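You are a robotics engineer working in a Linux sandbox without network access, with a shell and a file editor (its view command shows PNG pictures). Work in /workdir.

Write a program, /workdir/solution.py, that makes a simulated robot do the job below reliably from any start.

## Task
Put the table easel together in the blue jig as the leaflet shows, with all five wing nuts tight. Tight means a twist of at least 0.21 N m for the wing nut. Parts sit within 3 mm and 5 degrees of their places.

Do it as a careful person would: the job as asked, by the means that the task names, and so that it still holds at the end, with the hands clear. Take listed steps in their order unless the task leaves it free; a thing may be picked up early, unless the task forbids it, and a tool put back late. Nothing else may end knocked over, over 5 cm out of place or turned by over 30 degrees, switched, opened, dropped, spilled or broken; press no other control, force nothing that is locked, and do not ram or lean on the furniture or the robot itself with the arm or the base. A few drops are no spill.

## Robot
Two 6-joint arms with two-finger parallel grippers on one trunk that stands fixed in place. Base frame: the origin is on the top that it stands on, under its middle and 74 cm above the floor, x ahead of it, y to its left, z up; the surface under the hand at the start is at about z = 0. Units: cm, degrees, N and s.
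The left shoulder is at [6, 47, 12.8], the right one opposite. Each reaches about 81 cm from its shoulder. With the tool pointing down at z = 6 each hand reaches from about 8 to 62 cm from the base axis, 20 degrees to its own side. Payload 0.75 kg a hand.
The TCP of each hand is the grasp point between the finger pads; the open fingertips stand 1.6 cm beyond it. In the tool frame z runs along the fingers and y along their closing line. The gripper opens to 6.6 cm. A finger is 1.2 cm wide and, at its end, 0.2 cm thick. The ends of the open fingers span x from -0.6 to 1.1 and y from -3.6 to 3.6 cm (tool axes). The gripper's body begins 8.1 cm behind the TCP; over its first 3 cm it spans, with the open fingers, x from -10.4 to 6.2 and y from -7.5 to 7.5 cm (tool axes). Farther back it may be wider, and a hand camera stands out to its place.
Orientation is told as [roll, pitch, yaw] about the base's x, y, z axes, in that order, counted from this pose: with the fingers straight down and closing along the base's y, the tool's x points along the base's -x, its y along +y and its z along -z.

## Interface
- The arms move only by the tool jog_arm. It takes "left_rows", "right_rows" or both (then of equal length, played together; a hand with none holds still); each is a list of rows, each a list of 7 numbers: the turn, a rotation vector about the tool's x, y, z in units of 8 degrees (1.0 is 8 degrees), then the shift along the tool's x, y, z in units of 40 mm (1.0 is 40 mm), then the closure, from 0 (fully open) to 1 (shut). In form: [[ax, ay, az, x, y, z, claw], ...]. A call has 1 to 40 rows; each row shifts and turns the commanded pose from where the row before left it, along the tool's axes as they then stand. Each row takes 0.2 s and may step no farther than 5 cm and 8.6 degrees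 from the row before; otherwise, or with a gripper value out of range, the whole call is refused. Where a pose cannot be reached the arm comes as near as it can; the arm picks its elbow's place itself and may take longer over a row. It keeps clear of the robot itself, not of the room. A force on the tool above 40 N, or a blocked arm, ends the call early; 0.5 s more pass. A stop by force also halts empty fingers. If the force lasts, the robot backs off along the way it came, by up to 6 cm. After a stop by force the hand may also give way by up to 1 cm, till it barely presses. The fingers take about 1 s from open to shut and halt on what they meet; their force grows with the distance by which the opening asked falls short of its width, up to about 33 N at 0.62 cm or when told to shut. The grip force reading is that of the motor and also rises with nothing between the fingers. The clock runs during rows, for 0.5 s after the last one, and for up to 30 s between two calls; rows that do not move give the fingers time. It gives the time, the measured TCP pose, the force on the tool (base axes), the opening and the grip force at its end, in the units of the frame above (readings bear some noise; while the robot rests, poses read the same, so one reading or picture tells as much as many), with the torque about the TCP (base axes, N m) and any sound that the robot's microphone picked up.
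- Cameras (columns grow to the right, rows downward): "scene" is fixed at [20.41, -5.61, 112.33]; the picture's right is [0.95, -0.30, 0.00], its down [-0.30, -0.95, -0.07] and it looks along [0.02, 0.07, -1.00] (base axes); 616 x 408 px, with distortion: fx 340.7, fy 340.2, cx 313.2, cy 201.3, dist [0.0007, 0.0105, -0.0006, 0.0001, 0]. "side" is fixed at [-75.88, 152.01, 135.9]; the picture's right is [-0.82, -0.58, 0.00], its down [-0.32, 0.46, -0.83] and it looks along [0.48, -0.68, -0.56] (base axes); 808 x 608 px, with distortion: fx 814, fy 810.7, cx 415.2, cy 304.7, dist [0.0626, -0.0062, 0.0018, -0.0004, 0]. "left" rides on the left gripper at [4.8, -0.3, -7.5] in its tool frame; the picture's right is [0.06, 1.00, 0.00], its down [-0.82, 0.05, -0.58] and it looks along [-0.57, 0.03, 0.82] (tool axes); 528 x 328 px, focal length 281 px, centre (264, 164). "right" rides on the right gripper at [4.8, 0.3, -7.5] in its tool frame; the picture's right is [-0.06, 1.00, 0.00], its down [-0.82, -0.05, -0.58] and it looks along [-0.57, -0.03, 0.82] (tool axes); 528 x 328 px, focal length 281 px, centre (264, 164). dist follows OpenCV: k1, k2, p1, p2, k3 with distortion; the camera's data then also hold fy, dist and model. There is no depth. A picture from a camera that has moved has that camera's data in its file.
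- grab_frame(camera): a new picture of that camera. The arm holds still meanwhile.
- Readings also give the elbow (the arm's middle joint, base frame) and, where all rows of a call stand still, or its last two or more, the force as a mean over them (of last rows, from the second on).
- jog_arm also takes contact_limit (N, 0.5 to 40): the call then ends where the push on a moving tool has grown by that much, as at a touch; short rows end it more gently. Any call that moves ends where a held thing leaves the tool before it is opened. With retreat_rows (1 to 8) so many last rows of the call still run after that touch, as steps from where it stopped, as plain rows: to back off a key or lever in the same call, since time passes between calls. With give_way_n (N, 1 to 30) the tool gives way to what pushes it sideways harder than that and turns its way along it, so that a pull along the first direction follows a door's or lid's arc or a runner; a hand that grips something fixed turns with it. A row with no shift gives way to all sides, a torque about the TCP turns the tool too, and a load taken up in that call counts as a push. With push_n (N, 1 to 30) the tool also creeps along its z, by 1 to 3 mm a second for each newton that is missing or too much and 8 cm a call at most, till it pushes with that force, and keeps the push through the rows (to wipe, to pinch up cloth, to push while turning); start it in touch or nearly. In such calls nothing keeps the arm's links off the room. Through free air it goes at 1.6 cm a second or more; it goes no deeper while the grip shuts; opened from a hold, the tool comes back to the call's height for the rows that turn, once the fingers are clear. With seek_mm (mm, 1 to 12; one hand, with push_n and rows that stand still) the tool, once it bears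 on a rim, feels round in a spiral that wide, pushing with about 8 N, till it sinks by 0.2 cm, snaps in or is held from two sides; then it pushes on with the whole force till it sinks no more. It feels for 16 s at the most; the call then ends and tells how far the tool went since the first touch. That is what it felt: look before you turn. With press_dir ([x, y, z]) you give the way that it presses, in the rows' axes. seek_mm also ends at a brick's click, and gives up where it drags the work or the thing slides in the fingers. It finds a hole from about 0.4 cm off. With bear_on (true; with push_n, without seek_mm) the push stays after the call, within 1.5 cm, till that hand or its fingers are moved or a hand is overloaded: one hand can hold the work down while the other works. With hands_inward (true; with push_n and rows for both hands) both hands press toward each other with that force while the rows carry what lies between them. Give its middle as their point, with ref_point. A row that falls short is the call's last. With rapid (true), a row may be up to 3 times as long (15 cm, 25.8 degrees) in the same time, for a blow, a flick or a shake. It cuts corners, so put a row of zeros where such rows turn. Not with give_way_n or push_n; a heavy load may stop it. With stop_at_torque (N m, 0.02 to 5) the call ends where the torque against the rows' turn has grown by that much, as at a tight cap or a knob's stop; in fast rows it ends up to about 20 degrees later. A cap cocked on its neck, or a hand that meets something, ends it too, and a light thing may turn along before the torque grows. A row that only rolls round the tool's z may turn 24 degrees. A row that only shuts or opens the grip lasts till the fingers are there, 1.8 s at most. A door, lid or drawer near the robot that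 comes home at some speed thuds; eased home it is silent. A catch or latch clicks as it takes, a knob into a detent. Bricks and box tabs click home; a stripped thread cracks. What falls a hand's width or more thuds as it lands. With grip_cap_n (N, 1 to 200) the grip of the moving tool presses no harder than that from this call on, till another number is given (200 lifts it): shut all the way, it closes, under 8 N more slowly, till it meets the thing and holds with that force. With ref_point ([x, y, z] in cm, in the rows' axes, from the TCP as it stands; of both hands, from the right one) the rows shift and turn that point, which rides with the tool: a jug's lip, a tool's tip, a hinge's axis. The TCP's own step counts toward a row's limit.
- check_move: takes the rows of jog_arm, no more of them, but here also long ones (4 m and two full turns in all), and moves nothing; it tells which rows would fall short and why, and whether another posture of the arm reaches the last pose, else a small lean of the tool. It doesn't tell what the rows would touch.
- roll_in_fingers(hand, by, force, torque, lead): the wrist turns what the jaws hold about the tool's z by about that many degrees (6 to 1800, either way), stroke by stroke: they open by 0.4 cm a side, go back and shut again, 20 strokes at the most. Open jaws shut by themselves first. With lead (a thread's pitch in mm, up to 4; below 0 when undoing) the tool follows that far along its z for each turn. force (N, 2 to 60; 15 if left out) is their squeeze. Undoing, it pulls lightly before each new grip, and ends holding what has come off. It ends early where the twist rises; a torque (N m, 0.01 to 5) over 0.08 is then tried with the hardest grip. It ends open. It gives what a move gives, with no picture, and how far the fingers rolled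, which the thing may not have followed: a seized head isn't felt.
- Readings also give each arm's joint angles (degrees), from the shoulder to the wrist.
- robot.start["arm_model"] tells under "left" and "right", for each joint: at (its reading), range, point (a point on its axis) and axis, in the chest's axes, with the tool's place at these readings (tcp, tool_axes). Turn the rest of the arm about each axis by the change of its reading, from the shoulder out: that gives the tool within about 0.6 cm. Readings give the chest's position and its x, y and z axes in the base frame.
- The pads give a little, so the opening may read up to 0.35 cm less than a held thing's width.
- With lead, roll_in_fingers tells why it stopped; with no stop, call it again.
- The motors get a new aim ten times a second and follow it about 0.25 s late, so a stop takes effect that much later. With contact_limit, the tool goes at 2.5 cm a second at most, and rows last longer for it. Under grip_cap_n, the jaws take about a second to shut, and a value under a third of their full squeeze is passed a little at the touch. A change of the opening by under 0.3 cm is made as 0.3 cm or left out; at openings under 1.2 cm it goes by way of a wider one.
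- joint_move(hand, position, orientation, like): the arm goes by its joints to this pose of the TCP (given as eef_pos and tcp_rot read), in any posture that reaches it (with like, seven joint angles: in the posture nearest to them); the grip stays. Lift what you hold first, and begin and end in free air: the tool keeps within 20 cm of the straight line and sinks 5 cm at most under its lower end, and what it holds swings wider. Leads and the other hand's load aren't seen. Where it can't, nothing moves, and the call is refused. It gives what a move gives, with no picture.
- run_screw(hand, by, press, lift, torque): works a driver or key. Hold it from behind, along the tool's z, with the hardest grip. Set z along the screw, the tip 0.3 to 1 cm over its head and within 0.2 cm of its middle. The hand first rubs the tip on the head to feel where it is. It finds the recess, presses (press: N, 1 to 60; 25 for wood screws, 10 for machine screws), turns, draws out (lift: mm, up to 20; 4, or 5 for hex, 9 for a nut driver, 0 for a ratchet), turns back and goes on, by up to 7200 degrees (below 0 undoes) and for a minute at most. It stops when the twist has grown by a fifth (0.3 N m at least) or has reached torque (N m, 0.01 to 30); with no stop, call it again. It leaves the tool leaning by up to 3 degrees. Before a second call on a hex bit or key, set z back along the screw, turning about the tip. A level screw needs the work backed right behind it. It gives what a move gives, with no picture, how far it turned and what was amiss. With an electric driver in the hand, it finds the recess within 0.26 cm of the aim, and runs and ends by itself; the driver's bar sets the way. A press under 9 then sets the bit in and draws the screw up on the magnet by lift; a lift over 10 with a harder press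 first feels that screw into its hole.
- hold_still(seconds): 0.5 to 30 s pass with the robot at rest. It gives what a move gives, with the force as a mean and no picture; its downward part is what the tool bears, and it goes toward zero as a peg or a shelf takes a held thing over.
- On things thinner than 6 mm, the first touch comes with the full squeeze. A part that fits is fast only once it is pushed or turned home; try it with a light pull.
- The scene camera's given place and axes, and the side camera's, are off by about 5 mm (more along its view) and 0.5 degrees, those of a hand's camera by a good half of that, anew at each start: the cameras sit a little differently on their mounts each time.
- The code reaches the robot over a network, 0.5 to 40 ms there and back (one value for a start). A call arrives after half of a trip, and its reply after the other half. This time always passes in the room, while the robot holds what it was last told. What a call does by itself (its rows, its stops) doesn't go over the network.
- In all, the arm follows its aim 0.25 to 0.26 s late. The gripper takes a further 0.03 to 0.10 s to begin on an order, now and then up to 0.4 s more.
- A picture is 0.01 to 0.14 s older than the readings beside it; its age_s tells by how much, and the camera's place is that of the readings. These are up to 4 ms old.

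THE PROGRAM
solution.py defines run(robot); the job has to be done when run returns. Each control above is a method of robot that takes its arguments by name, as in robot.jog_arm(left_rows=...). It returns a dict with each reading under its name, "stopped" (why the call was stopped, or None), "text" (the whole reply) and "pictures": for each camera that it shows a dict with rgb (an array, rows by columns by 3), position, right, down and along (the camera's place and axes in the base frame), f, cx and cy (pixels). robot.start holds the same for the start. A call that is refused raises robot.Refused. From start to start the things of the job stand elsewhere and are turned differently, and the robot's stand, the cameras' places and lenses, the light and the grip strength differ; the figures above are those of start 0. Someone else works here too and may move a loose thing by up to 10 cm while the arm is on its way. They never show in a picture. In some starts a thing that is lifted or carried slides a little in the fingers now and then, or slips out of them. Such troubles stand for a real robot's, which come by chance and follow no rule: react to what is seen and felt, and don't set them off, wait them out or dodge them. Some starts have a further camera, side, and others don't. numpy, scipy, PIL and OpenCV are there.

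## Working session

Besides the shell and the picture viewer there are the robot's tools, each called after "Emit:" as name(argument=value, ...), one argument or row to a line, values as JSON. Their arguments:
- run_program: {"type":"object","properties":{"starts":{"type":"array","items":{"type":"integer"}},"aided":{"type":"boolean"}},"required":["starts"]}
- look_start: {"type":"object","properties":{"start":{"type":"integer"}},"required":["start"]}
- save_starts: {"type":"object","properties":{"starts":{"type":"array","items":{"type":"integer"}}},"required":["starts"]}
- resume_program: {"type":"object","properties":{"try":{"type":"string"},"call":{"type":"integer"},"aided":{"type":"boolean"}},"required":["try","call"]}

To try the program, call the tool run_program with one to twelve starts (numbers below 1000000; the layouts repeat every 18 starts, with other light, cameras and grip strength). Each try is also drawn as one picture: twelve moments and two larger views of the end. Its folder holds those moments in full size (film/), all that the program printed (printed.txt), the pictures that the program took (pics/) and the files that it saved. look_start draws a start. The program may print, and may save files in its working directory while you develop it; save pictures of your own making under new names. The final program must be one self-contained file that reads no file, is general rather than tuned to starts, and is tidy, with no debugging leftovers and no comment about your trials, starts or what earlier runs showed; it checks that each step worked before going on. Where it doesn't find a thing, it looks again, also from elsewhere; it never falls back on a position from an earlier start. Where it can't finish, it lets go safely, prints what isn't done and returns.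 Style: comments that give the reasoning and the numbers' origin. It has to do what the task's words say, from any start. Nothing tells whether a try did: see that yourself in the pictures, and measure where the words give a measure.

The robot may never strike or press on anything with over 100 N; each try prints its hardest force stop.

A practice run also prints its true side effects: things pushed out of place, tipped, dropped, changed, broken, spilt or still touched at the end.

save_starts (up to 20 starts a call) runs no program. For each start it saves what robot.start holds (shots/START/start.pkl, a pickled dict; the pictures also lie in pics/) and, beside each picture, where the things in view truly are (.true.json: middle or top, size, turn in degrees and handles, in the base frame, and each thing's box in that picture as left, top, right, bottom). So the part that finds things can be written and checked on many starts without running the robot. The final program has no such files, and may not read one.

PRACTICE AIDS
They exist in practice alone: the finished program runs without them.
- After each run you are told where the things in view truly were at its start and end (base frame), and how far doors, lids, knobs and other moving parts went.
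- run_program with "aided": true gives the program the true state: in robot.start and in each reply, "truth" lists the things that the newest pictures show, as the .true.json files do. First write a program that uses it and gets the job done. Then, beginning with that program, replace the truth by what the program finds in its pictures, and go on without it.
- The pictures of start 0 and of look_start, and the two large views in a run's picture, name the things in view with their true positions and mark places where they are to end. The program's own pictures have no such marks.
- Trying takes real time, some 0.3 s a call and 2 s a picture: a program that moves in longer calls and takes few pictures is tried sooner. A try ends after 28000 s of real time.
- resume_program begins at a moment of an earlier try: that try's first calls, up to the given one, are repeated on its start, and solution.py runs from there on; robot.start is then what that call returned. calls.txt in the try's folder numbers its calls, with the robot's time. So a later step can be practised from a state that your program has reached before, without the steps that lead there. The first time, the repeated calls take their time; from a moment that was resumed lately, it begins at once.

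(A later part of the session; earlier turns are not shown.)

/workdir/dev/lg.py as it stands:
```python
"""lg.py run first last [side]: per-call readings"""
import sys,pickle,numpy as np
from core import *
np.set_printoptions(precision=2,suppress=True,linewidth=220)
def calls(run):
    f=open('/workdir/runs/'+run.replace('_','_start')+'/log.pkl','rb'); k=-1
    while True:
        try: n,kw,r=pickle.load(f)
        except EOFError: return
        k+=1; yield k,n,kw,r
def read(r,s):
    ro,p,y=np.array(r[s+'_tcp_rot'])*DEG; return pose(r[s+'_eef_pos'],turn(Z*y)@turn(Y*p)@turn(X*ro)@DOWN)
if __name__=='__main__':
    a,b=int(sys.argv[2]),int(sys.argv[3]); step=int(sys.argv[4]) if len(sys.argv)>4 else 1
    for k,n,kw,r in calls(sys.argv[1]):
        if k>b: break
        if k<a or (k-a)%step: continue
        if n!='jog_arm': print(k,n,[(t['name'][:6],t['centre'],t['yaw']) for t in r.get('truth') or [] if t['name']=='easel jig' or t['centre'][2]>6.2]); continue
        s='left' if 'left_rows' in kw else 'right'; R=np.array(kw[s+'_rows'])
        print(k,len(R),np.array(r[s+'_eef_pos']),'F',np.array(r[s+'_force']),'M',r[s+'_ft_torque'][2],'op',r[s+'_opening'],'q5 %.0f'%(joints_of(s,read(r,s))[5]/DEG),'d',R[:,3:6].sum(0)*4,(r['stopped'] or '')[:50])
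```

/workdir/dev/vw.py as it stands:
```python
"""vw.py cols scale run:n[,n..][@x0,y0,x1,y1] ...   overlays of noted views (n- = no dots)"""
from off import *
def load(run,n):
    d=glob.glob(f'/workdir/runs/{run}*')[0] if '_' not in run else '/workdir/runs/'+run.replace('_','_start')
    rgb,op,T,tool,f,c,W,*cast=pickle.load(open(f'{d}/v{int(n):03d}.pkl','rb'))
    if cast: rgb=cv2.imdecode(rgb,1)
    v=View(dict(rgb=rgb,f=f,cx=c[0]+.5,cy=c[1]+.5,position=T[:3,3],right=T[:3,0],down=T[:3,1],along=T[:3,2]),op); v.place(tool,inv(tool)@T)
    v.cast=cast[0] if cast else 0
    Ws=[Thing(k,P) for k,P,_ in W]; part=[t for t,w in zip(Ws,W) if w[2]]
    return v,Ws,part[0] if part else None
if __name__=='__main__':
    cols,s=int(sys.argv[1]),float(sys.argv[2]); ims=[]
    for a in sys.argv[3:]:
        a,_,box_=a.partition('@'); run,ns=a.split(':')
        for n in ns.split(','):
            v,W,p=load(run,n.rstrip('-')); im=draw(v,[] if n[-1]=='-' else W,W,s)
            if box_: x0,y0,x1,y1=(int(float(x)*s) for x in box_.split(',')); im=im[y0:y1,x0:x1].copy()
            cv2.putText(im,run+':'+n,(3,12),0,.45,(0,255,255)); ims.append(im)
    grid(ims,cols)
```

```bash
cd /workdir/dev && sed -i "s/t\['yaw'\]) for t/t.get('yaw')) for t/" lg.py && python lg.py 027_0 929 1001 | cut -c1-150 | sed -n '1,8p;19,80p'
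```

```text
929 1 [ 33.24 -39.32   2.76] F [-2.3 -0.9 14.9] M 0.04 op 1.25 q5 24 d [0. 0. 0.] 
930 6 [ 32.75 -39.54   4.65] F [-0.5 -0.8 -8. ] M 0.04 op 1.25 q5 24 d [-0.24 -0.04 -3.  ] 
931 23 [38.76 -1.87 10.81] F [-13.6 -18.5  -5.3] M -0.02 op 1.25 q5 -9 d [-20.27  29.92  -5.74] 
932 grab_frame [('hinged', [38.9, -1.6, 6.5], -90.0), ('thick ', [39.9, -1.6, 6.6], -52.0), ('wing n', [21.9, -10.9, 7.0], -30.0), ('wing n', [38.5, -
933 2 [39.42 -1.84 10.6 ] F [5.9 8.2 4.5] M 0.02 op 1.25 q5 -9 d [-0.15 -0.81  0.12] 
934 2 [39.78 -2.09 10.  ] F [ 9.3 12.9  4.5] M -0.06 op 1.25 q5 -10 d [ 0.04 -0.49  0.14] 
935 grab_frame [('hinged', [38.9, -1.6, 6.5], -90.0), ('thick ', [39.9, -1.6, 6.6], -52.0), ('wing n', [21.9, -10.9, 7.0], -30.0), ('wing n', [39.5, -
936 2 [39.93 -2.23  9.33] F [14.2 18.3  1.6] M 0.02 op 1.25 q5 -10 d [ 0.02 -0.25  0.18] 
947 grab_frame [('hinged', [38.8, -1.5, 6.5], -89.0), ('thick ', [40.0, -1.6, 6.5], -51.0), ('wing n', [22.0, -10.9, 7.0], -30.0), ('wing n', [39.9, -
948 15 [40.19 -2.25  8.76] F [ 6.2 10.7  3. ] M 0.02 op 1.25 q5 164 d [0. 0. 0.] 
949 2 [40.1  -2.3   9.01] F [-4.7 -5.5 -8.7] M 0.05 op 1.25 q5 165 d [ 0.08  0.03 -1.1 ] 
950 1 [40.13 -2.3   8.91] F [ 7.  10.2  3. ] M 0.02 op 1.54 q5 165 d [0. 0. 0.] 
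951 1 [40.16 -2.4   9.4 ] F [-6.7 -8.9 -5. ] M 0.0 op 1.54 q5 165 d [0. 0. 0.] 
952 13 [40.01 -2.26  9.52] F [-5.7 -6.5 -1.8] M 0.01 op 1.56 q5 -60 d [ 0.06 -0.02  0.27] 
953 10 [40.13 -2.34  9.5 ] F [5.9 6.9 4.1] M 0.06 op 1.51 q5 164 d [0. 0. 0.] 
954 13 [40.29 -2.23  9.45] F [-6.  -7.5  0. ] M -0.01 op 1.51 q5 -60 d [0.02 0.01 0.33] 
955 10 [40.13 -2.37  9.43] F [3.  3.6 6.4] M 0.05 op 1.51 q5 164 d [0. 0. 0.] 
956 13 [40.28 -2.18  9.23] F [-6.3 -7.4  0.3] M -0.05 op 1.54 q5 -60 d [0.04 0.01 0.29] 
957 10 [40.2  -2.19  9.08] F [-4.5 -6.1 -1. ] M 0.01 op 1.49 q5 164 d [0. 0. 0.] 
958 13 [40.31 -2.29  8.86] F [-0.9 -0.5  0.3] M 0.02 op 1.49 q5 -59 d [-0.06  0.02  0.08] 
959 10 [40.12 -2.3   8.77] F [ -9.7 -13.8  -4.5] M -0.03 op 1.49 q5 164 d [0. 0. 0.] 
960 13 [40.28 -2.33  8.99] F [ -8.5 -12.1  -3. ] M 0.02 op 1.49 q5 -60 d [ 0.03  0.04 -0.11] 
961 10 [40.15 -2.25  9.08] F [-10.4 -14.3  -4. ] M 0.03 op 1.51 q5 165 d [0. 0. 0.] 
962 13 [40.31 -2.32  8.82] F [-5.4 -8.  -3. ] M -0.04 op 1.51 q5 -60 d [-0.02  0.03  0.08] 
963 10 [40.15 -2.23  8.89] F [-4.3 -4.3 -0.9] M 0.01 op 1.49 q5 165 d [0. 0. 0.] 
964 13 [40.29 -2.22  8.99] F [4.6 6.8 2. ] M 0.0 op 1.49 q5 -60 d [-0.02  0.04 -0.04] 
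965 10 [40.18 -2.29  8.98] F [ 0.6 -0.5  2.2] M 0.03 op 1.51 q5 164 d [0. 0. 0.] 
966 13 [40.38 -2.38  8.98] F [-6.4 -7.7 -2.2] M -0.01 op 1.51 q5 -60 d [0.   0.   0.02] 
967 10 [40.17 -2.24  8.95] F [-0.1  0.6  0.4] M 0.02 op 1.44 q5 165 d [0. 0. 0.] 
968 13 [40.39 -2.34  9.07] F [ -8.9 -11.2  -2.7] M 0.02 op 1.56 q5 -60 d [-0.02  0.02  0.  ] 
969 10 [40.05 -2.12  9.1 ] F [-4.3 -4.9  0.4] M 0.05 op 1.56 q5 164 d [0. 0. 0.] 
970 13 [40.48 -2.44  8.82] F [-2.9 -3.3  0.6] M 0.0 op 1.49 q5 -60 d [-0.07  0.12  0.09] 
971 10 [39.91 -1.77  8.94] F [1.6 5.9 1.9] M 0.08 op 1.49 q5 164 d [0. 0. 0.] 
972 13 [41.16 -3.17  8.62] F [-5.6 -8.  -3.7] M -0.01 op 1.51 q5 -60 d [-0.23  0.28 -0.01] 
973 10 [39.04 -1.62  8.69] F [-10.9  -7.9  -3.7] M 0.08 op 1.44 q5 164 d [0. 0. 0.] 
974 13 [41.36 -3.23  8.95] F [0.8 1.2 0. ] M -0.04 op 1.49 q5 -60 d [-0.12  0.8  -0.14] 
975 10 [41.37 -3.29  8.79] F [3.2 4.2 1.3] M 0.0 op 1.49 q5 165 d [0. 0. 0.] 
976 13 [40.7 -2.7  9.1] F [-1.6 -0.7  0.2] M -0.01 op 1.49 q5 -60 d [ 0.27 -0.9  -0.1 ] 
977 10 [40.69 -2.65  9.29] F [2.9 2.6 2.4] M 0.01 op 1.49 q5 165 d [0. 0. 0.] 
978 13 [40.39 -2.48  8.85] F [2.3 3.4 2.2] M -0.02 op 1.49 q5 -60 d [ 0.07 -0.37  0.2 ] 
979 10 [40.46 -2.41  8.96] F [7.4 9.  3.5] M 0.0 op 1.49 q5 165 d [0. 0. 0.] 
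980 13 [40.09 -2.37  8.79] F [-5.6 -8.  -1.9] M -0.01 op 1.49 q5 -60 d [ 0.01 -0.18  0.01] 
981 10 [40.15 -2.3   8.84] F [2.5 2.9 1.2] M 0.04 op 1.49 q5 164 d [0. 0. 0.] 
982 13 [40.17 -2.35  8.89] F [-7.6 -9.7 -4. ] M 0.0 op 1.49 q5 -60 d [ 0.02  0.02 -0.06] 
983 10 [40.26 -2.29  9.03] F [-0.8 -1.4  0.6] M -0.02 op 1.49 q5 164 d [0. 0. 0.] 
984 13 [40.22 -2.36  8.74] F [ 7.9 11.8  2.6] M -0.03 op 1.49 q5 -60 d [-0.02 -0.04  0.05] 
985 10 [40.18 -2.34  8.87] F [5.2 6.1 2.9] M 0.02 op 1.49 q5 164 d [0. 0. 0.] 
986 13 [40.16 -2.38  8.96] F [-11.1 -14.   -3.5] M -0.03 op 1.49 q5 -60 d [ 0.03 -0.   -0.04] 
987 10 [40.26 -2.31  9.02] F [-4.4 -6.9 -2.8] M -0.04 op 1.49 q5 164 d [0. 0. 0.] 
988 13 [40.14 -2.34  8.96] F [-10.9 -15.7  -4.3] M 0.02 op 1.49 q5 -60 d [-0.01 -0.04  0.04] 
989 10 [40.22 -2.35  8.81] F [ 8.3 10.   3.3] M -0.04 op 1.49 q5 164 d [0. 0. 0.] 
990 13 [40.25 -2.25  9.18] F [5.7 7.9 3.1] M -0.01 op 1.49 q5 -60 d [ 0.03 -0.03 -0.08] 
991 10 [40.2  -2.25  9.03] F [6.5 8.8 3. ] M 0.05 op 1.49 q5 165 d [0. 0. 0.] 
992 13 [40.14 -2.4   8.83] F [-6.  -7.5 -2.7] M -0.03 op 1.49 q5 -60 d [-0.03  0.    0.05] 
993 10 [40.14 -2.38  8.87] F [-3.  -5.1 -1.2] M -0.03 op 1.49 q5 165 d [0. 0. 0.] 
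994 13 [40.1  -2.36  8.9 ] F [ -9.1 -12.8  -3.6] M -0.02 op 1.49 q5 -60 d [ 0.06  0.01 -0.04] 
995 10 [40.17 -2.25  9.03] F [-3.4 -3.8  0.4] M -0.01 op 1.49 q5 165 d [0. 0. 0.] 
996 13 [40.22 -2.25  8.95] F [7.7 9.4 4.2] M -0.01 op 1.49 q5 -60 d [-0.02  0.02  0.05] 
997 10 [40.21 -2.27  9.02] F [4.6 5.9 2.5] M -0.01 op 1.49 q5 164 d [0. 0. 0.] 
998 13 [40.23 -2.33  8.89] F [1.7 2.3 0.6] M -0.01 op 1.49 q5 -60 d [-0.02 -0.01  0.04] 
999 10 [40.16 -2.23  8.85] F [-1.4 -2.6 -1.1] M -0.02 op 1.49 q5 164 d [0. 0. 0.] 
1000 1 [40.13 -2.35  8.87] F [0.3 0.3 0.9] M 0.01 op 2.69 q5 165 d [0. 0. 0.] 
1001 6 [40.13 -2.31 11.64] F [-10.2 -11.9  -5.8] M -0.01 op 2.69 q5 165 d [ 0.2   0.09 -2.99] 
```

View /workdir/v/a.png

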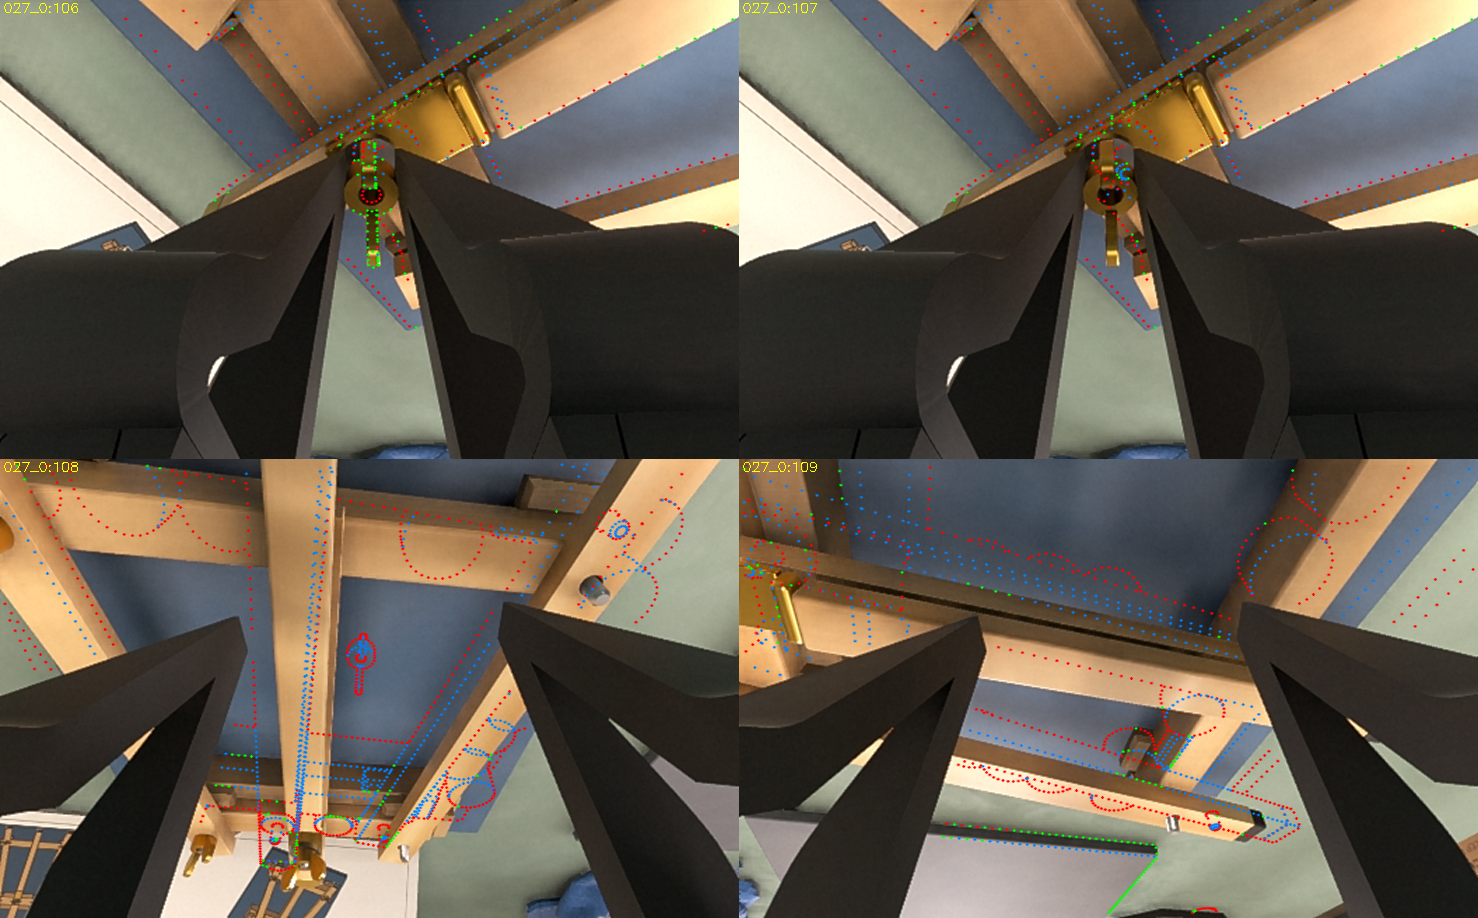

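```bash
cd /workdir && f(){ grep -v "oblong\|still?" | sed 's/ second=#[0-9]*//; s/marks=/m/; s/stopped in row/row/; s/step=.*why=//' | cut -c1-165; }; n=$(grep -n "CHECKPOINT 7" runs/027_start11/notes.txt | cut -d: -f1); sed -n "$n,+42p" runs/027_start11/notes.txt | f; echo ....;  n=$(grep -n "not get tight" runs/027_start11/notes.txt | head -1 | cut -d: -f1); sed -n "$((n-17)),$((n+1))p" runs/027_start11/notes.txt | f
```

```text
[514|648s] CHECKPOINT 7 
[518|657s] nut? nut #62 rating=2.49 score=0.74 rest=0.08 p=40.63,-31.72,1.64 tilt=115.01 roll=-0.02 tr=[40.2,-31.5,1.6]y85.0t115
[518|657s] shift nut arm=right cost=0.09 at=0.33,0.98,0.29 lean=0.00 then=0.00 rest=115.01 to=38.00,-30.00,1.64 w=1.93 open=3.73
[520|663s] hover nut 0.74/68 #64 area=3.83 moved=0.05,-0.01,0.00
[538|680s] gripped nut short=0.01 opening=1.24 miss=-0.08,-0.20,-0.02,-0.51,0.15,0.08 pressed=0.54 F=15.40
[549|696s] laid nut short=0.06 pressed=0.00 opening=1.20 F=3.00
[555|707s] nut? nut #65 rating=-1.00 score=0.00 rest=1.41 p=38.40,-31.07,2.42 tilt=75.00 roll=56.77 tr=None
[555|707s] lumps at=36,-34,1 42,-31,1
[555|707s] TROUBLE the nut has rolled away
[563|721s] lumps at=36,9,2 42,-13,2 48,-7,0 34,-18,0 42,10,2 36,-17,0 46,-5,2
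[568|733s] nut? nut #67 rating=-0.08 score=0.17 rest=0.00 p=37.79,7.56,4.13 tilt=120.35 roll=59.09 tr=None
[572|744s] nut? nut #69 rating=0.54 score=0.38 rest=1.34 p=45.39,-4.19,2.10 tilt=115.00 roll=-0.01 tr=None
[577|758s] nut? nut #71 rating=0.05 score=0.20 rest=0.18 p=40.99,-11.09,5.66 tilt=58.25 roll=55.87 tr=None
[577|758s] lumps at=37,-6,2
[581|769s] nut? nut #73 rating=0.86 score=0.57 rest=0.34 p=37.32,-4.82,4.68 tilt=0.02 roll=-0.02 tr=[36.4,-4.0,2.5]y87.0t0
[581|769s] lumps at=36,-4,2
[585|779s] nut? nut #75 rating=1.47 score=0.85 rest=0.01 p=36.85,-4.22,5.76 tilt=0.02 roll=-0.02 tr=[36.4,-4.0,2.5]y87.0t0
[585|779s] plan nut arm=right cost=0.55 at=0.05,0.00,1.72 lean=3.98 then=4.00 rest=0.00 to=21.97,-11.02,7.58 w=1.36 open=2.56
[587|785s] hover nut 0.37/63 #77 area=0.77 moved=-0.10,-0.95,-0.00
[587|785s] TROUBLE the nut is no longer where it was
[595|800s] lumps at=36,-4,2
[599|808s] nut? nut #78 rating=1.43 score=0.84 rest=0.03 p=36.82,-4.23,5.76 tilt=0.02 roll=-0.02 tr=[36.4,-4.0,2.5]y87.0t0
[599|808s] plan nut arm=right cost=1.57 at=0.18,0.00,1.68 lean=7.02 then=7.00 rest=0.00 to=21.97,-11.02,7.58 w=1.36 open=2.56
[601|814s] hover nut 0.39/67 #80 area=0.82 moved=-0.07,-0.49,-0.00
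[601|814s] TROUBLE the nut is no longer where it was
[609|830s] lumps at=37,-4,2
[613|839s] nut? nut #81 rating=1.54 score=0.92 rest=0.04 p=36.83,-4.25,5.76 tilt=0.02 roll=-0.01 tr=[36.4,-4.0,2.5]y87.0t0
[613|839s] plan nut arm=right cost=1.55 at=0.05,0.00,1.72 lean=3.99 then=4.00 rest=0.00 to=21.97,-11.02,7.58 w=1.36 open=2.56
[615|844s] hover nut 0.30/63 #83 area=0.75 moved=-0.08,-0.80,0.00
[615|844s] TROUBLE the nut is no longer where it was
[623|860s] lumps at=37,-4,2
[627|868s] nut? nut #84 rating=1.56 score=0.95 rest=0.07 p=36.84,-4.24,5.76 tilt=0.02 roll=-0.02 tr=[36.4,-4.0,2.5]y87.0t0
[627|868s] plan nut arm=right cost=1.57 at=-0.18,0.00,1.68 lean=6.98 then=7.00 rest=0.00 to=21.97,-11.02,7.58 w=1.36 open=2.56
[629|878s] hover nut 0.57/51 #86 area=0.65 moved=0.06,1.00,0.00
[629|878s] TROUBLE the nut is no longer where it was
[637|892s] lumps at=37,-4,2
[641|900s] nut? nut #87 rating=1.45 score=0.84 rest=0.01 p=36.85,-4.21,5.76 tilt=0.06 roll=-0.01 tr=[36.4,-4.0,2.5]y87.0t0
[641|900s] plan nut arm=right cost=2.57 at=0.18,0.00,1.68 lean=7.01 then=7.00 rest=0.00 to=21.97,-11.02,7.58 w=1.36 open=2.56
[643|906s] hover nut 0.40/68 #89 area=0.76 moved=-0.08,-0.57,-0.00
[643|906s] TROUBLE the nut is no longer where it was
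[651|921s] lumps at=37,-4,2
[655|930s] nut? nut #90 rating=1.49 score=0.83 rest=0.01 p=36.83,-4.22,5.76 tilt=0.04 roll=-0.02 tr=[36.4,-4.0,2.5]y87.0t0
[655|930s] plan nut arm=right cost=2.75 at=-0.05,0.00,1.72 lean=4.02 then=4.00 rest=0.00 to=21.97,-11.02,7.58 w=1.36 open=2.16
....
[700|1006s] laid nut short=0.09 pressed=0.00 opening=3.08 F=3.90
[706|1018s] nut? nut #98 rating=2.51 score=0.86 rest=0.01 p=33.58,-33.38,1.98 tilt=0.07 roll=0.01 tr=[33.2,-33.2,2.0]y31.0t0
[706|1018s] plan nut arm=right cost=0.00 at=0.10,0.00,1.67 lean=0.07 then=0.00 rest=0.00 to=39.97,-7.80,7.58 w=1.36 open=3.16
[708|1024s] hover nut 0.79/63 #100 area=2.19 moved=0.05,-0.00,-0.00
[725|1040s] gripped nut short=-0.03 opening=1.24 miss=-0.29,0.24,0.01,-0.19,0.48,0.15 pressed=0.46 F=20.60
[728|1046s] held nut 0.57/49 #101 m0.58 G=-0.06,-0.01,-0.03,-0.14,-0.12,-0.98
[740|1057s] held nut 0.65/49 #102 m0.67 G=0.01,-0.00,-0.02,-0.12,-1.58,-0.43
[752|1068s] lowered nut short=0.01 miss=-0.07,-0.03,-0.01,-0.29,0.71,0.17 force=7.00,7.80,10.60 pressed=0.30
[753|1068s] held nut 0.68/50 #103 m0.70 G=0.00,0.00,-0.03,-0.09,-0.50,0.16
[753|1068s] jig 0.48/149 #104 moved=-0.06,0.04,0.17,0.00,-0.02,0.13
[753|1068s] aside aside=0.07 tr=[39.5,-7.6,7.6]y-1.0t0
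[757|1075s] stroke k=0 st=None p=-0.14,-0.03,-0.13 M=0.02 F=2.50 op=1.56 q5=164.74
[767|1111s] stroke k=5 st=None p=0.02,0.14,-0.14 M=0.02 F=1.20 op=1.40 q5=164.19
[777|1147s] stroke k=10 st=None p=-0.05,0.25,0.19 M=0.06 F=0.00 op=1.32 q5=164.12
[783|1171s] stroke k=13 st=row 6 (right hand): p=0.70,-1.10,-0.18 M=0.00 F=1.70 op=1.54 q5=47.14
[796|1195s] stroke k=15 st=None p=0.93,-0.81,0.22 M=-0.02 F=1.80 op=1.52 q5=164.22
[806|1230s] stroke k=20 st=None p=-0.02,-0.01,-0.08 M=-0.03 F=-1.40 op=1.52 q5=164.17
[808|1238s] TROUBLE the nut does not get tight
[816|1252s] lumps at=32,-4,2 41,11,2 33,-6,2 44,-8,2 44,-5,2 39,10,2 25,-13,2 41,-21,1
```

```bash
cd /workdir/dev && python vw.py 2 1.3 027_11:64,65-,66-,75 && python - <<'E'
from lg import *
for k,n,kw,r in calls('027_11'):
    if 548<k<570 and n=='grab_frame': print(k,r['right_eef_pos'] if 'right_eef_pos' in r else '',[(t['centre'],t.get('tilt')) for t in r.get('truth') or [] if t['name']=='wing nut'])
E
```

```text
553  [([17.5, -35.7, 0.9], 0), ([26.5, -37.6, 1.6], 115), ([33.2, -37.1, 1.6], 115), ([36.3, -41.9, 1.6], 119), ([32.4, -30.9, 7.7], 110)]
555  [([17.5, -35.7, 0.9], 0), ([26.5, -37.6, 1.6], 115), ([33.2, -37.1, 1.6], 115), ([36.3, -41.9, 1.6], 119), ([39.5, -34.9, 7.8], 109)]
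559  [([17.5, -35.7, 0.9], 0), ([26.5, -37.6, 1.6], 115), ([33.2, -37.1, 1.6], 115), ([36.3, -41.9, 1.6], 119), ([29.6, -7.7, 26.1], 118)]
561  [([17.5, -35.7, 0.9], 0), ([26.5, -37.6, 1.6], 115), ([33.2, -37.1, 1.6], 115), ([36.3, -41.9, 1.6], 119), ([29.5, -9.2, 28.8], 110)]
563  [([17.5, -35.7, 0.9], 0), ([26.5, -37.6, 1.6], 115), ([33.2, -37.1, 1.6], 115), ([36.3, -41.9, 1.6], 119), ([30.7, -2.8, 27.0], 105)]
566  [([17.5, -35.7, 0.9], 0), ([26.5, -37.6, 1.6], 115), ([33.2, -37.1, 1.6], 115), ([36.3, -41.9, 1.6], 119), ([36.4, -4.0, 2.5], 0)]
568  [([17.5, -35.7, 0.9], 0), ([26.5, -37.6, 1.6], 115), ([33.2, -37.1, 1.6], 115), ([36.3, -41.9, 1.6], 119), ([36.4, -4.0, 2.5], 0)]
```

View /workdir/v/a.png

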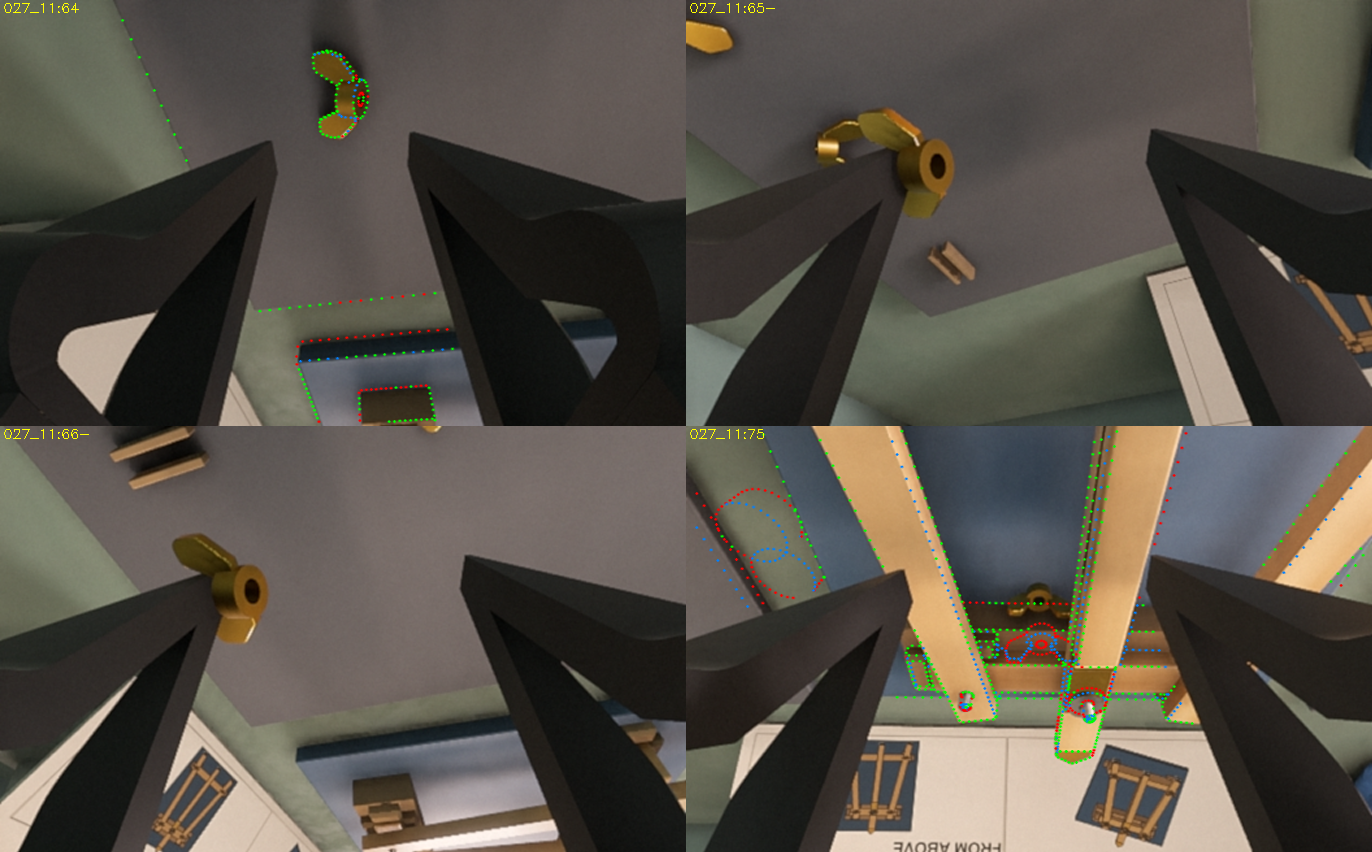

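```bash
cd /workdir && f(){ grep -v "oblong\|still?\|held\|aside" | sed 's/ second=#[0-9]*//; s/marks=/m/; s/stopped in row/row/; s/step=.*why=//' | cut -c1-160; }; n=$(grep -n "CHECKPOINT 7" runs/027_start14/notes.txt | cut -d: -f1); sed -n "$n,+128p" runs/027_start14/notes.txt | f | grep -v "stroke\|tr=None"
```

```text
[703|807s] CHECKPOINT 7 
[707|815s] nut? nut #70 rating=2.43 score=0.88 rest=0.08 p=17.90,-25.47,0.88 tilt=0.01 roll=0.01 tr=[17.4,-25.8,0.9]y5.0t0
[707|815s] plan nut arm=right cost=2.50 at=0.10,0.00,1.67 lean=0.01 then=0.00 rest=0.00 to=16.88,-15.48,7.58 w=1.36 open=2.16
[709|823s] hover nut 0.71/65 #72 area=2.12 moved=-0.01,0.00,-0.00
[727|839s] gripped nut short=-0.06 opening=1.79 miss=0.06,0.17,0.03,-0.24,0.33,0.16 pressed=0.50 F=0.00
[727|839s] TROUBLE the fingers did not close on the nut
[735|851s] lumps at=18,-26,0 11,-32,0 19,-47,1
[738|861s] TROUBLE the right arm was stopped: out of reach
[750|886s] nut? nut #73 rating=2.64 score=0.86 rest=0.08 p=19.56,-46.80,1.63 tilt=114.99 roll=-0.01 tr=[18.7,-47.4,1.6]y45.0t115
[750|886s] lumps at=25,-49,1 26,-47,1
[750|886s] shift nut arm=right cost=1.48 at=0.81,0.85,0.35 lean=30.00 then=30.00 rest=114.99 to=34.00,-38.00,1.63 w=1.93 open=3.73
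[751|892s] TROUBLE the right arm was stopped: out of reach
[759|906s] lumps at=25,-48,1 19,-47,1 18,-26,0 40,-48,1 42,-50,0
[763|914s] nut? nut #75 rating=2.48 score=0.60 rest=0.00 p=25.15,-48.06,1.63 tilt=115.01 roll=-0.03 tr=[24.3,-48.7,1.6]y-127.0t115
[763|914s] shift nut arm=right cost=0.38 at=0.33,0.98,0.29 lean=0.00 then=0.00 rest=115.01 to=30.00,-46.00,1.63 w=1.93 open=3.73
[765|925s] hover nut 0.68/68 #77 area=3.78 moved=0.08,0.04,0.00
[783|941s] gripped nut short=-0.01 opening=3.74 miss=-0.08,0.02,-0.00,0.14,0.19,-0.25 pressed=0.49 F=4.60
[798|960s] laid nut short=0.11 pressed=0.36 opening=1.17 F=20.20
[804|971s] nut? nut #78 rating=2.62 score=0.80 rest=0.08 p=30.10,-46.23,1.63 tilt=114.99 roll=0.06 tr=[29.2,-46.9,1.6]y-3.0t115
[804|971s] shift nut arm=right cost=0.28 at=0.33,0.98,0.29 lean=0.00 then=0.00 rest=114.99 to=34.00,-38.00,1.63 w=1.93 open=3.73
[806|978s] hover nut 0.84/68 #80 area=3.88 moved=0.05,-0.01,0.00
[824|999s] gripped nut short=0.04 opening=1.19 miss=-0.22,-0.47,-0.03,-0.03,0.68,-0.43 pressed=0.34 F=17.70
[839|1016s] laid nut short=0.12 pressed=0.37 opening=1.12 F=18.10
[845|1027s] lumps at=39,-43,1 31,-41,1 38,-40,1
[845|1027s] TROUBLE the nut has rolled away
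[853|1041s] lumps at=41,-10,0 38,-18,2 31,6,2 36,-17,2 39,-9,2
[857|1049s] lumps at=36,9,0
[861|1059s] lumps at=41,-14,0 44,-9,0
[865|1070s] lumps at=29,-13,6 39,-14,2
[873|1091s] nut? nut #91 rating=1.87 score=0.79 rest=0.04 p=39.05,-13.96,2.48 tilt=0.03 roll=0.02 tr=[38.7,-14.7,2.5]y83.0t0
[873|1091s] shift nut arm=right cost=0.48 at=0.00,0.33,1.67 lean=0.00 then=0.03 rest=0.00 to=34.00,-32.00,1.98 w=3.20 open=5.00
[875|1098s] hover nut 0.50/70 #93 area=2.35 moved=0.03,0.05,-0.00
[892|1114s] gripped nut short=0.13 opening=3.06 miss=-0.06,-0.15,-0.11,-0.03,0.51,-0.19 pressed=0.31 F=8.80
[905|1130s] laid nut short=0.09 pressed=0.05 opening=2.92 F=7.90
[911|1143s] nut? nut #94 rating=2.50 score=0.88 rest=0.08 p=34.24,-32.08,1.98 tilt=0.02 roll=-0.01 tr=[33.6,-32.7,2.0]y-1.0t0
[911|1143s] plan nut arm=right cost=0.00 at=0.10,0.00,1.67 lean=0.02 then=0.00 rest=0.00 to=16.88,-15.48,7.58 w=1.36 open=3.16
[913|1149s] hover nut 0.73/63 #96 area=2.11 moved=0.03,0.02,0.00
[930|1165s] gripped nut short=0.08 opening=1.24 miss=0.04,-0.38,-0.06,0.01,0.45,-0.24 pressed=0.31 F=9.00
[955|1190s] lowered nut short=0.06 miss=-0.01,-0.07,-0.06,-0.25,0.21,0.20 force=-0.80,-0.30,14.30 pressed=0.33
[988|1284s] tight k=12 M=0.43 p=-0.04,-0.12,-0.03
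[994|1295s] placed nut 0.79/125 #101 off=0.06 gap=-0.05,-0.03,0.03,0.13,-0.30,-2.17 tr=[16.5,-15.6,7.0]y-37.0t0
[994|1295s] CHECKPOINT 8 
[1016|1357s] nut? nut #110 rating=2.52 score=0.77 rest=0.15 p=40.52,-49.13,1.81 tilt=125.66 roll=6.11 tr=[39.6,-49.9,1.6]y-66.0t120
[1016|1357s] shift nut arm=right cost=3.74 at=0.10,-1.25,1.32 lean=30.00 then=56.92 rest=39.00 to=34.00,-36.00,2.22 w=3.20 open=5.00
[1020|1380s] hover nut 0.77/69 #112 area=3.99 moved=0.15,0.10,0.00
[1036|1395s] gripped nut short=0.23 opening=3.08 miss=-0.16,-0.36,-0.25,-0.61,0.00,0.47 pressed=0.26 F=8.50
[1050|1414s] laid nut short=0.10 pressed=0.29 opening=3.08 F=9.50
[1056|1425s] nut? nut #113 rating=2.51 score=0.85 rest=0.04 p=33.94,-35.68,1.99 tilt=0.07 roll=-0.02 tr=[33.3,-36.4,2.0]y10.0t0
[1056|1425s] plan nut arm=right cost=0.00 at=0.10,0.00,1.67 lean=0.07 then=0.00 rest=0.00 to=34.81,-11.92,7.58 w=1.36 open=3.16
[1058|1432s] hover nut 0.78/63 #115 area=2.16 moved=0.08,0.00,-0.00
[1075|1448s] gripped nut short=0.05 opening=1.26 miss=-0.08,0.18,-0.03,-0.06,0.42,0.51 pressed=0.28 F=18.00
[1101|1474s] lowered nut short=0.14 miss=0.01,-0.00,-0.14,0.14,0.13,0.01 force=-2.60,-3.00,9.70 pressed=0.41
[1135|1569s] tight k=12 M=0.58 p=0.12,-0.20,0.02
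[1141|1580s] placed nut 0.78/126 #120 off=0.04 gap=0.03,0.02,0.01,0.17,0.01,-1.21 tr=[34.6,-12.4,7.0]y-46.0t0
[1141|1580s] CHECKPOINT 9 
[1145|1592s] nut? nut #121 rating=2.68 score=0.90 rest=0.12 p=19.55,-46.88,1.64 tilt=114.99 roll=-0.03 tr=[18.7,-47.4,1.6]y45.0t115
[1145|1592s] shift nut arm=right cost=2.12 at=0.24,1.15,0.22 lean=30.00 then=30.00 rest=114.99 to=34.00,-38.00,1.64 w=1.93 open=3.73
[1147|1603s] hover nut 0.68/66 #123 area=3.24 moved=0.01,0.02,0.00
[1169|1624s] gripped nut short=0.03 opening=0.95 miss=-0.81,-0.23,-0.03,0.21,-0.35,-0.37 pressed=0.25 F=15.30
[1184|1643s] laid nut short=0.09 pressed=0.17 opening=0.92 F=8.00
[1190|1653s] nut? nut #124 rating=2.45 score=0.63 rest=0.04 p=34.30,-37.13,1.65 tilt=113.93 roll=-0.11 tr=[33.6,-37.8,1.6]y-151.0t115
[1190|1653s] shift nut arm=right cost=2.13 at=-0.00,-1.37,1.41 lean=25.00 then=56.93 rest=32.00 to=34.00,-34.00,2.22 w=3.20 open=5.00
[1192|1660s] hover nut 0.77/69 #126 area=4.05 moved=0.06,-0.05,0.00
[1209|1676s] gripped nut short=0.09 opening=3.08 miss=0.06,0.05,-0.08,0.05,0.13,-0.44 pressed=0.27 F=12.30
[1224|1697s] laid nut short=0.15 pressed=0.33 opening=3.08 F=10.40
[1230|1708s] nut? nut #127 rating=2.55 score=0.89 rest=0.12 p=33.64,-33.49,1.99 tilt=0.01 roll=0.01 tr=[33.0,-34.2,2.0]y29.0t0
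[1230|1708s] plan nut arm=right cost=0.00 at=0.10,0.00,1.67 lean=0.01 then=0.00 rest=0.00 to=34.69,-5.92,8.18 w=1.36 open=3.16
[1232|1715s] hover nut 0.70/63 #129 area=2.16 moved=0.09,-0.03,-0.00
[1250|1732s] gripped nut short=0.04 opening=1.24 miss=-0.07,-0.11,-0.05,-0.24,0.60,-0.07 pressed=0.49 F=20.20
[1276|1758s] lowered nut short=0.21 miss=-0.09,-0.04,-0.21,-0.32,0.44,-0.11 force=6.10,7.10,8.50 pressed=0.29
[1277|1758s] TROUBLE the nut does not sit in the fingers as it should
[1288|1776s] lumps at=15,-19,2 28,-18,2 24,-16,2 27,-28,1
[1292|1785s] lumps at=31,-15,2
[1300|1806s] lumps at=8,-26,0 8,-13,0
[1308|1830s] lumps at=25,-21,0 21,-25,0
[1312|1839s] lumps at=32,-14,2
[1316|1850s] lumps at=25,-12,2
[1328|1883s] lumps at=10,-32,0 6,-22,0
[1336|1894s] lumps at=15,-34,1 6,-22,0 11,-33,0 29,-15,2 9,-32,0
[1340|1902s] lumps at=22,-22,0
[1344|1914s] lumps at=23,-29,1
[1352|1936s] lumps at=10,-27,0 7,-26,0
[1356|1947s] nut? nut #163 rating=2.01 score=0.12 rest=0.08 p=12.72,-27.64,0.88 tilt=75.34 roll=24.28 tr=[12.8,-28.3,7.0]y-61.0t0
[1360|1961s] nut? nut #165 rating=2.07 score=0.75 rest=0.12 p=15.21,-34.23,2.03 tilt=4.04 roll=3.25 tr=[14.5,-34.6,0.9]y-8.0t0
[1360|1961s] lumps at=10,-32,0 22,-30,1
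```

```bash
cd /workdir; ls; ls dev src runs | head -120; wc -l src/*
```

```text
dev
pics
runs
shots
solution.py
src
start0
v
dev:
G.pkl
G2.pkl
arm0.py
base0.py
build.py
cal.pkl
cal.py
cams4.pkl
cams5.pkl
collect.py
core.py
crop.py
d.py
dry.py
e1.py
e2.py
e3.py
e4.py
e5.py
e6.py
e7.py
fing.pkl
fit.py
geo.py
geofit.py
id.py
id2.py
id3.py
kin.py
lg.py
logw.py
mont.py
off.py
par.py
plot.py
rl.py
src_v1
sv.py
t1.py
t10.py
t11.py
t12.py
t13.py
t14.py
t15.py
t2.py
t20.py
t21.py
t22.py
t23.py
t24.py
t25.py
t3.py
t3b.py
t4.py
t5.py
t6.py
t7.py
t8.py
t9.py
truth7.pkl
vw.py

runs:
002_start1
003_start11
004_start11
005_start13
005_start26
005_start8
006_start11
007_start11
008_start7
009_start7
010_start104
010_start123
010_start143
010_start146
010_start18
010_start40
010_start60
010_start81
011_start1
011_start11
011_start2
011_start4
011_start9
012_start11
013_start11
013_start9
014_start11
014_start2
014_start4
014_start9
015_start11
016_start11
017_start11
018_start11
019_start11
020_start11
021_start11
022_start0
022_start1
022_start14
022_start15
022_start17
022_start4
022_start6
022_start8
023_start11
024_start14
025_start14
026_start0
026_start11
026_start13
026_start14
026_start6
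026_start7
027_start0
   130 src/10_space.py
   225 src/20_shapes.py
   180 src/30_sight.py
   249 src/35_find.py
   324 src/40_arm.py
   255 src/50_look.py
   358 src/60_handle.py
   148 src/70_job.py
  1869 total
```

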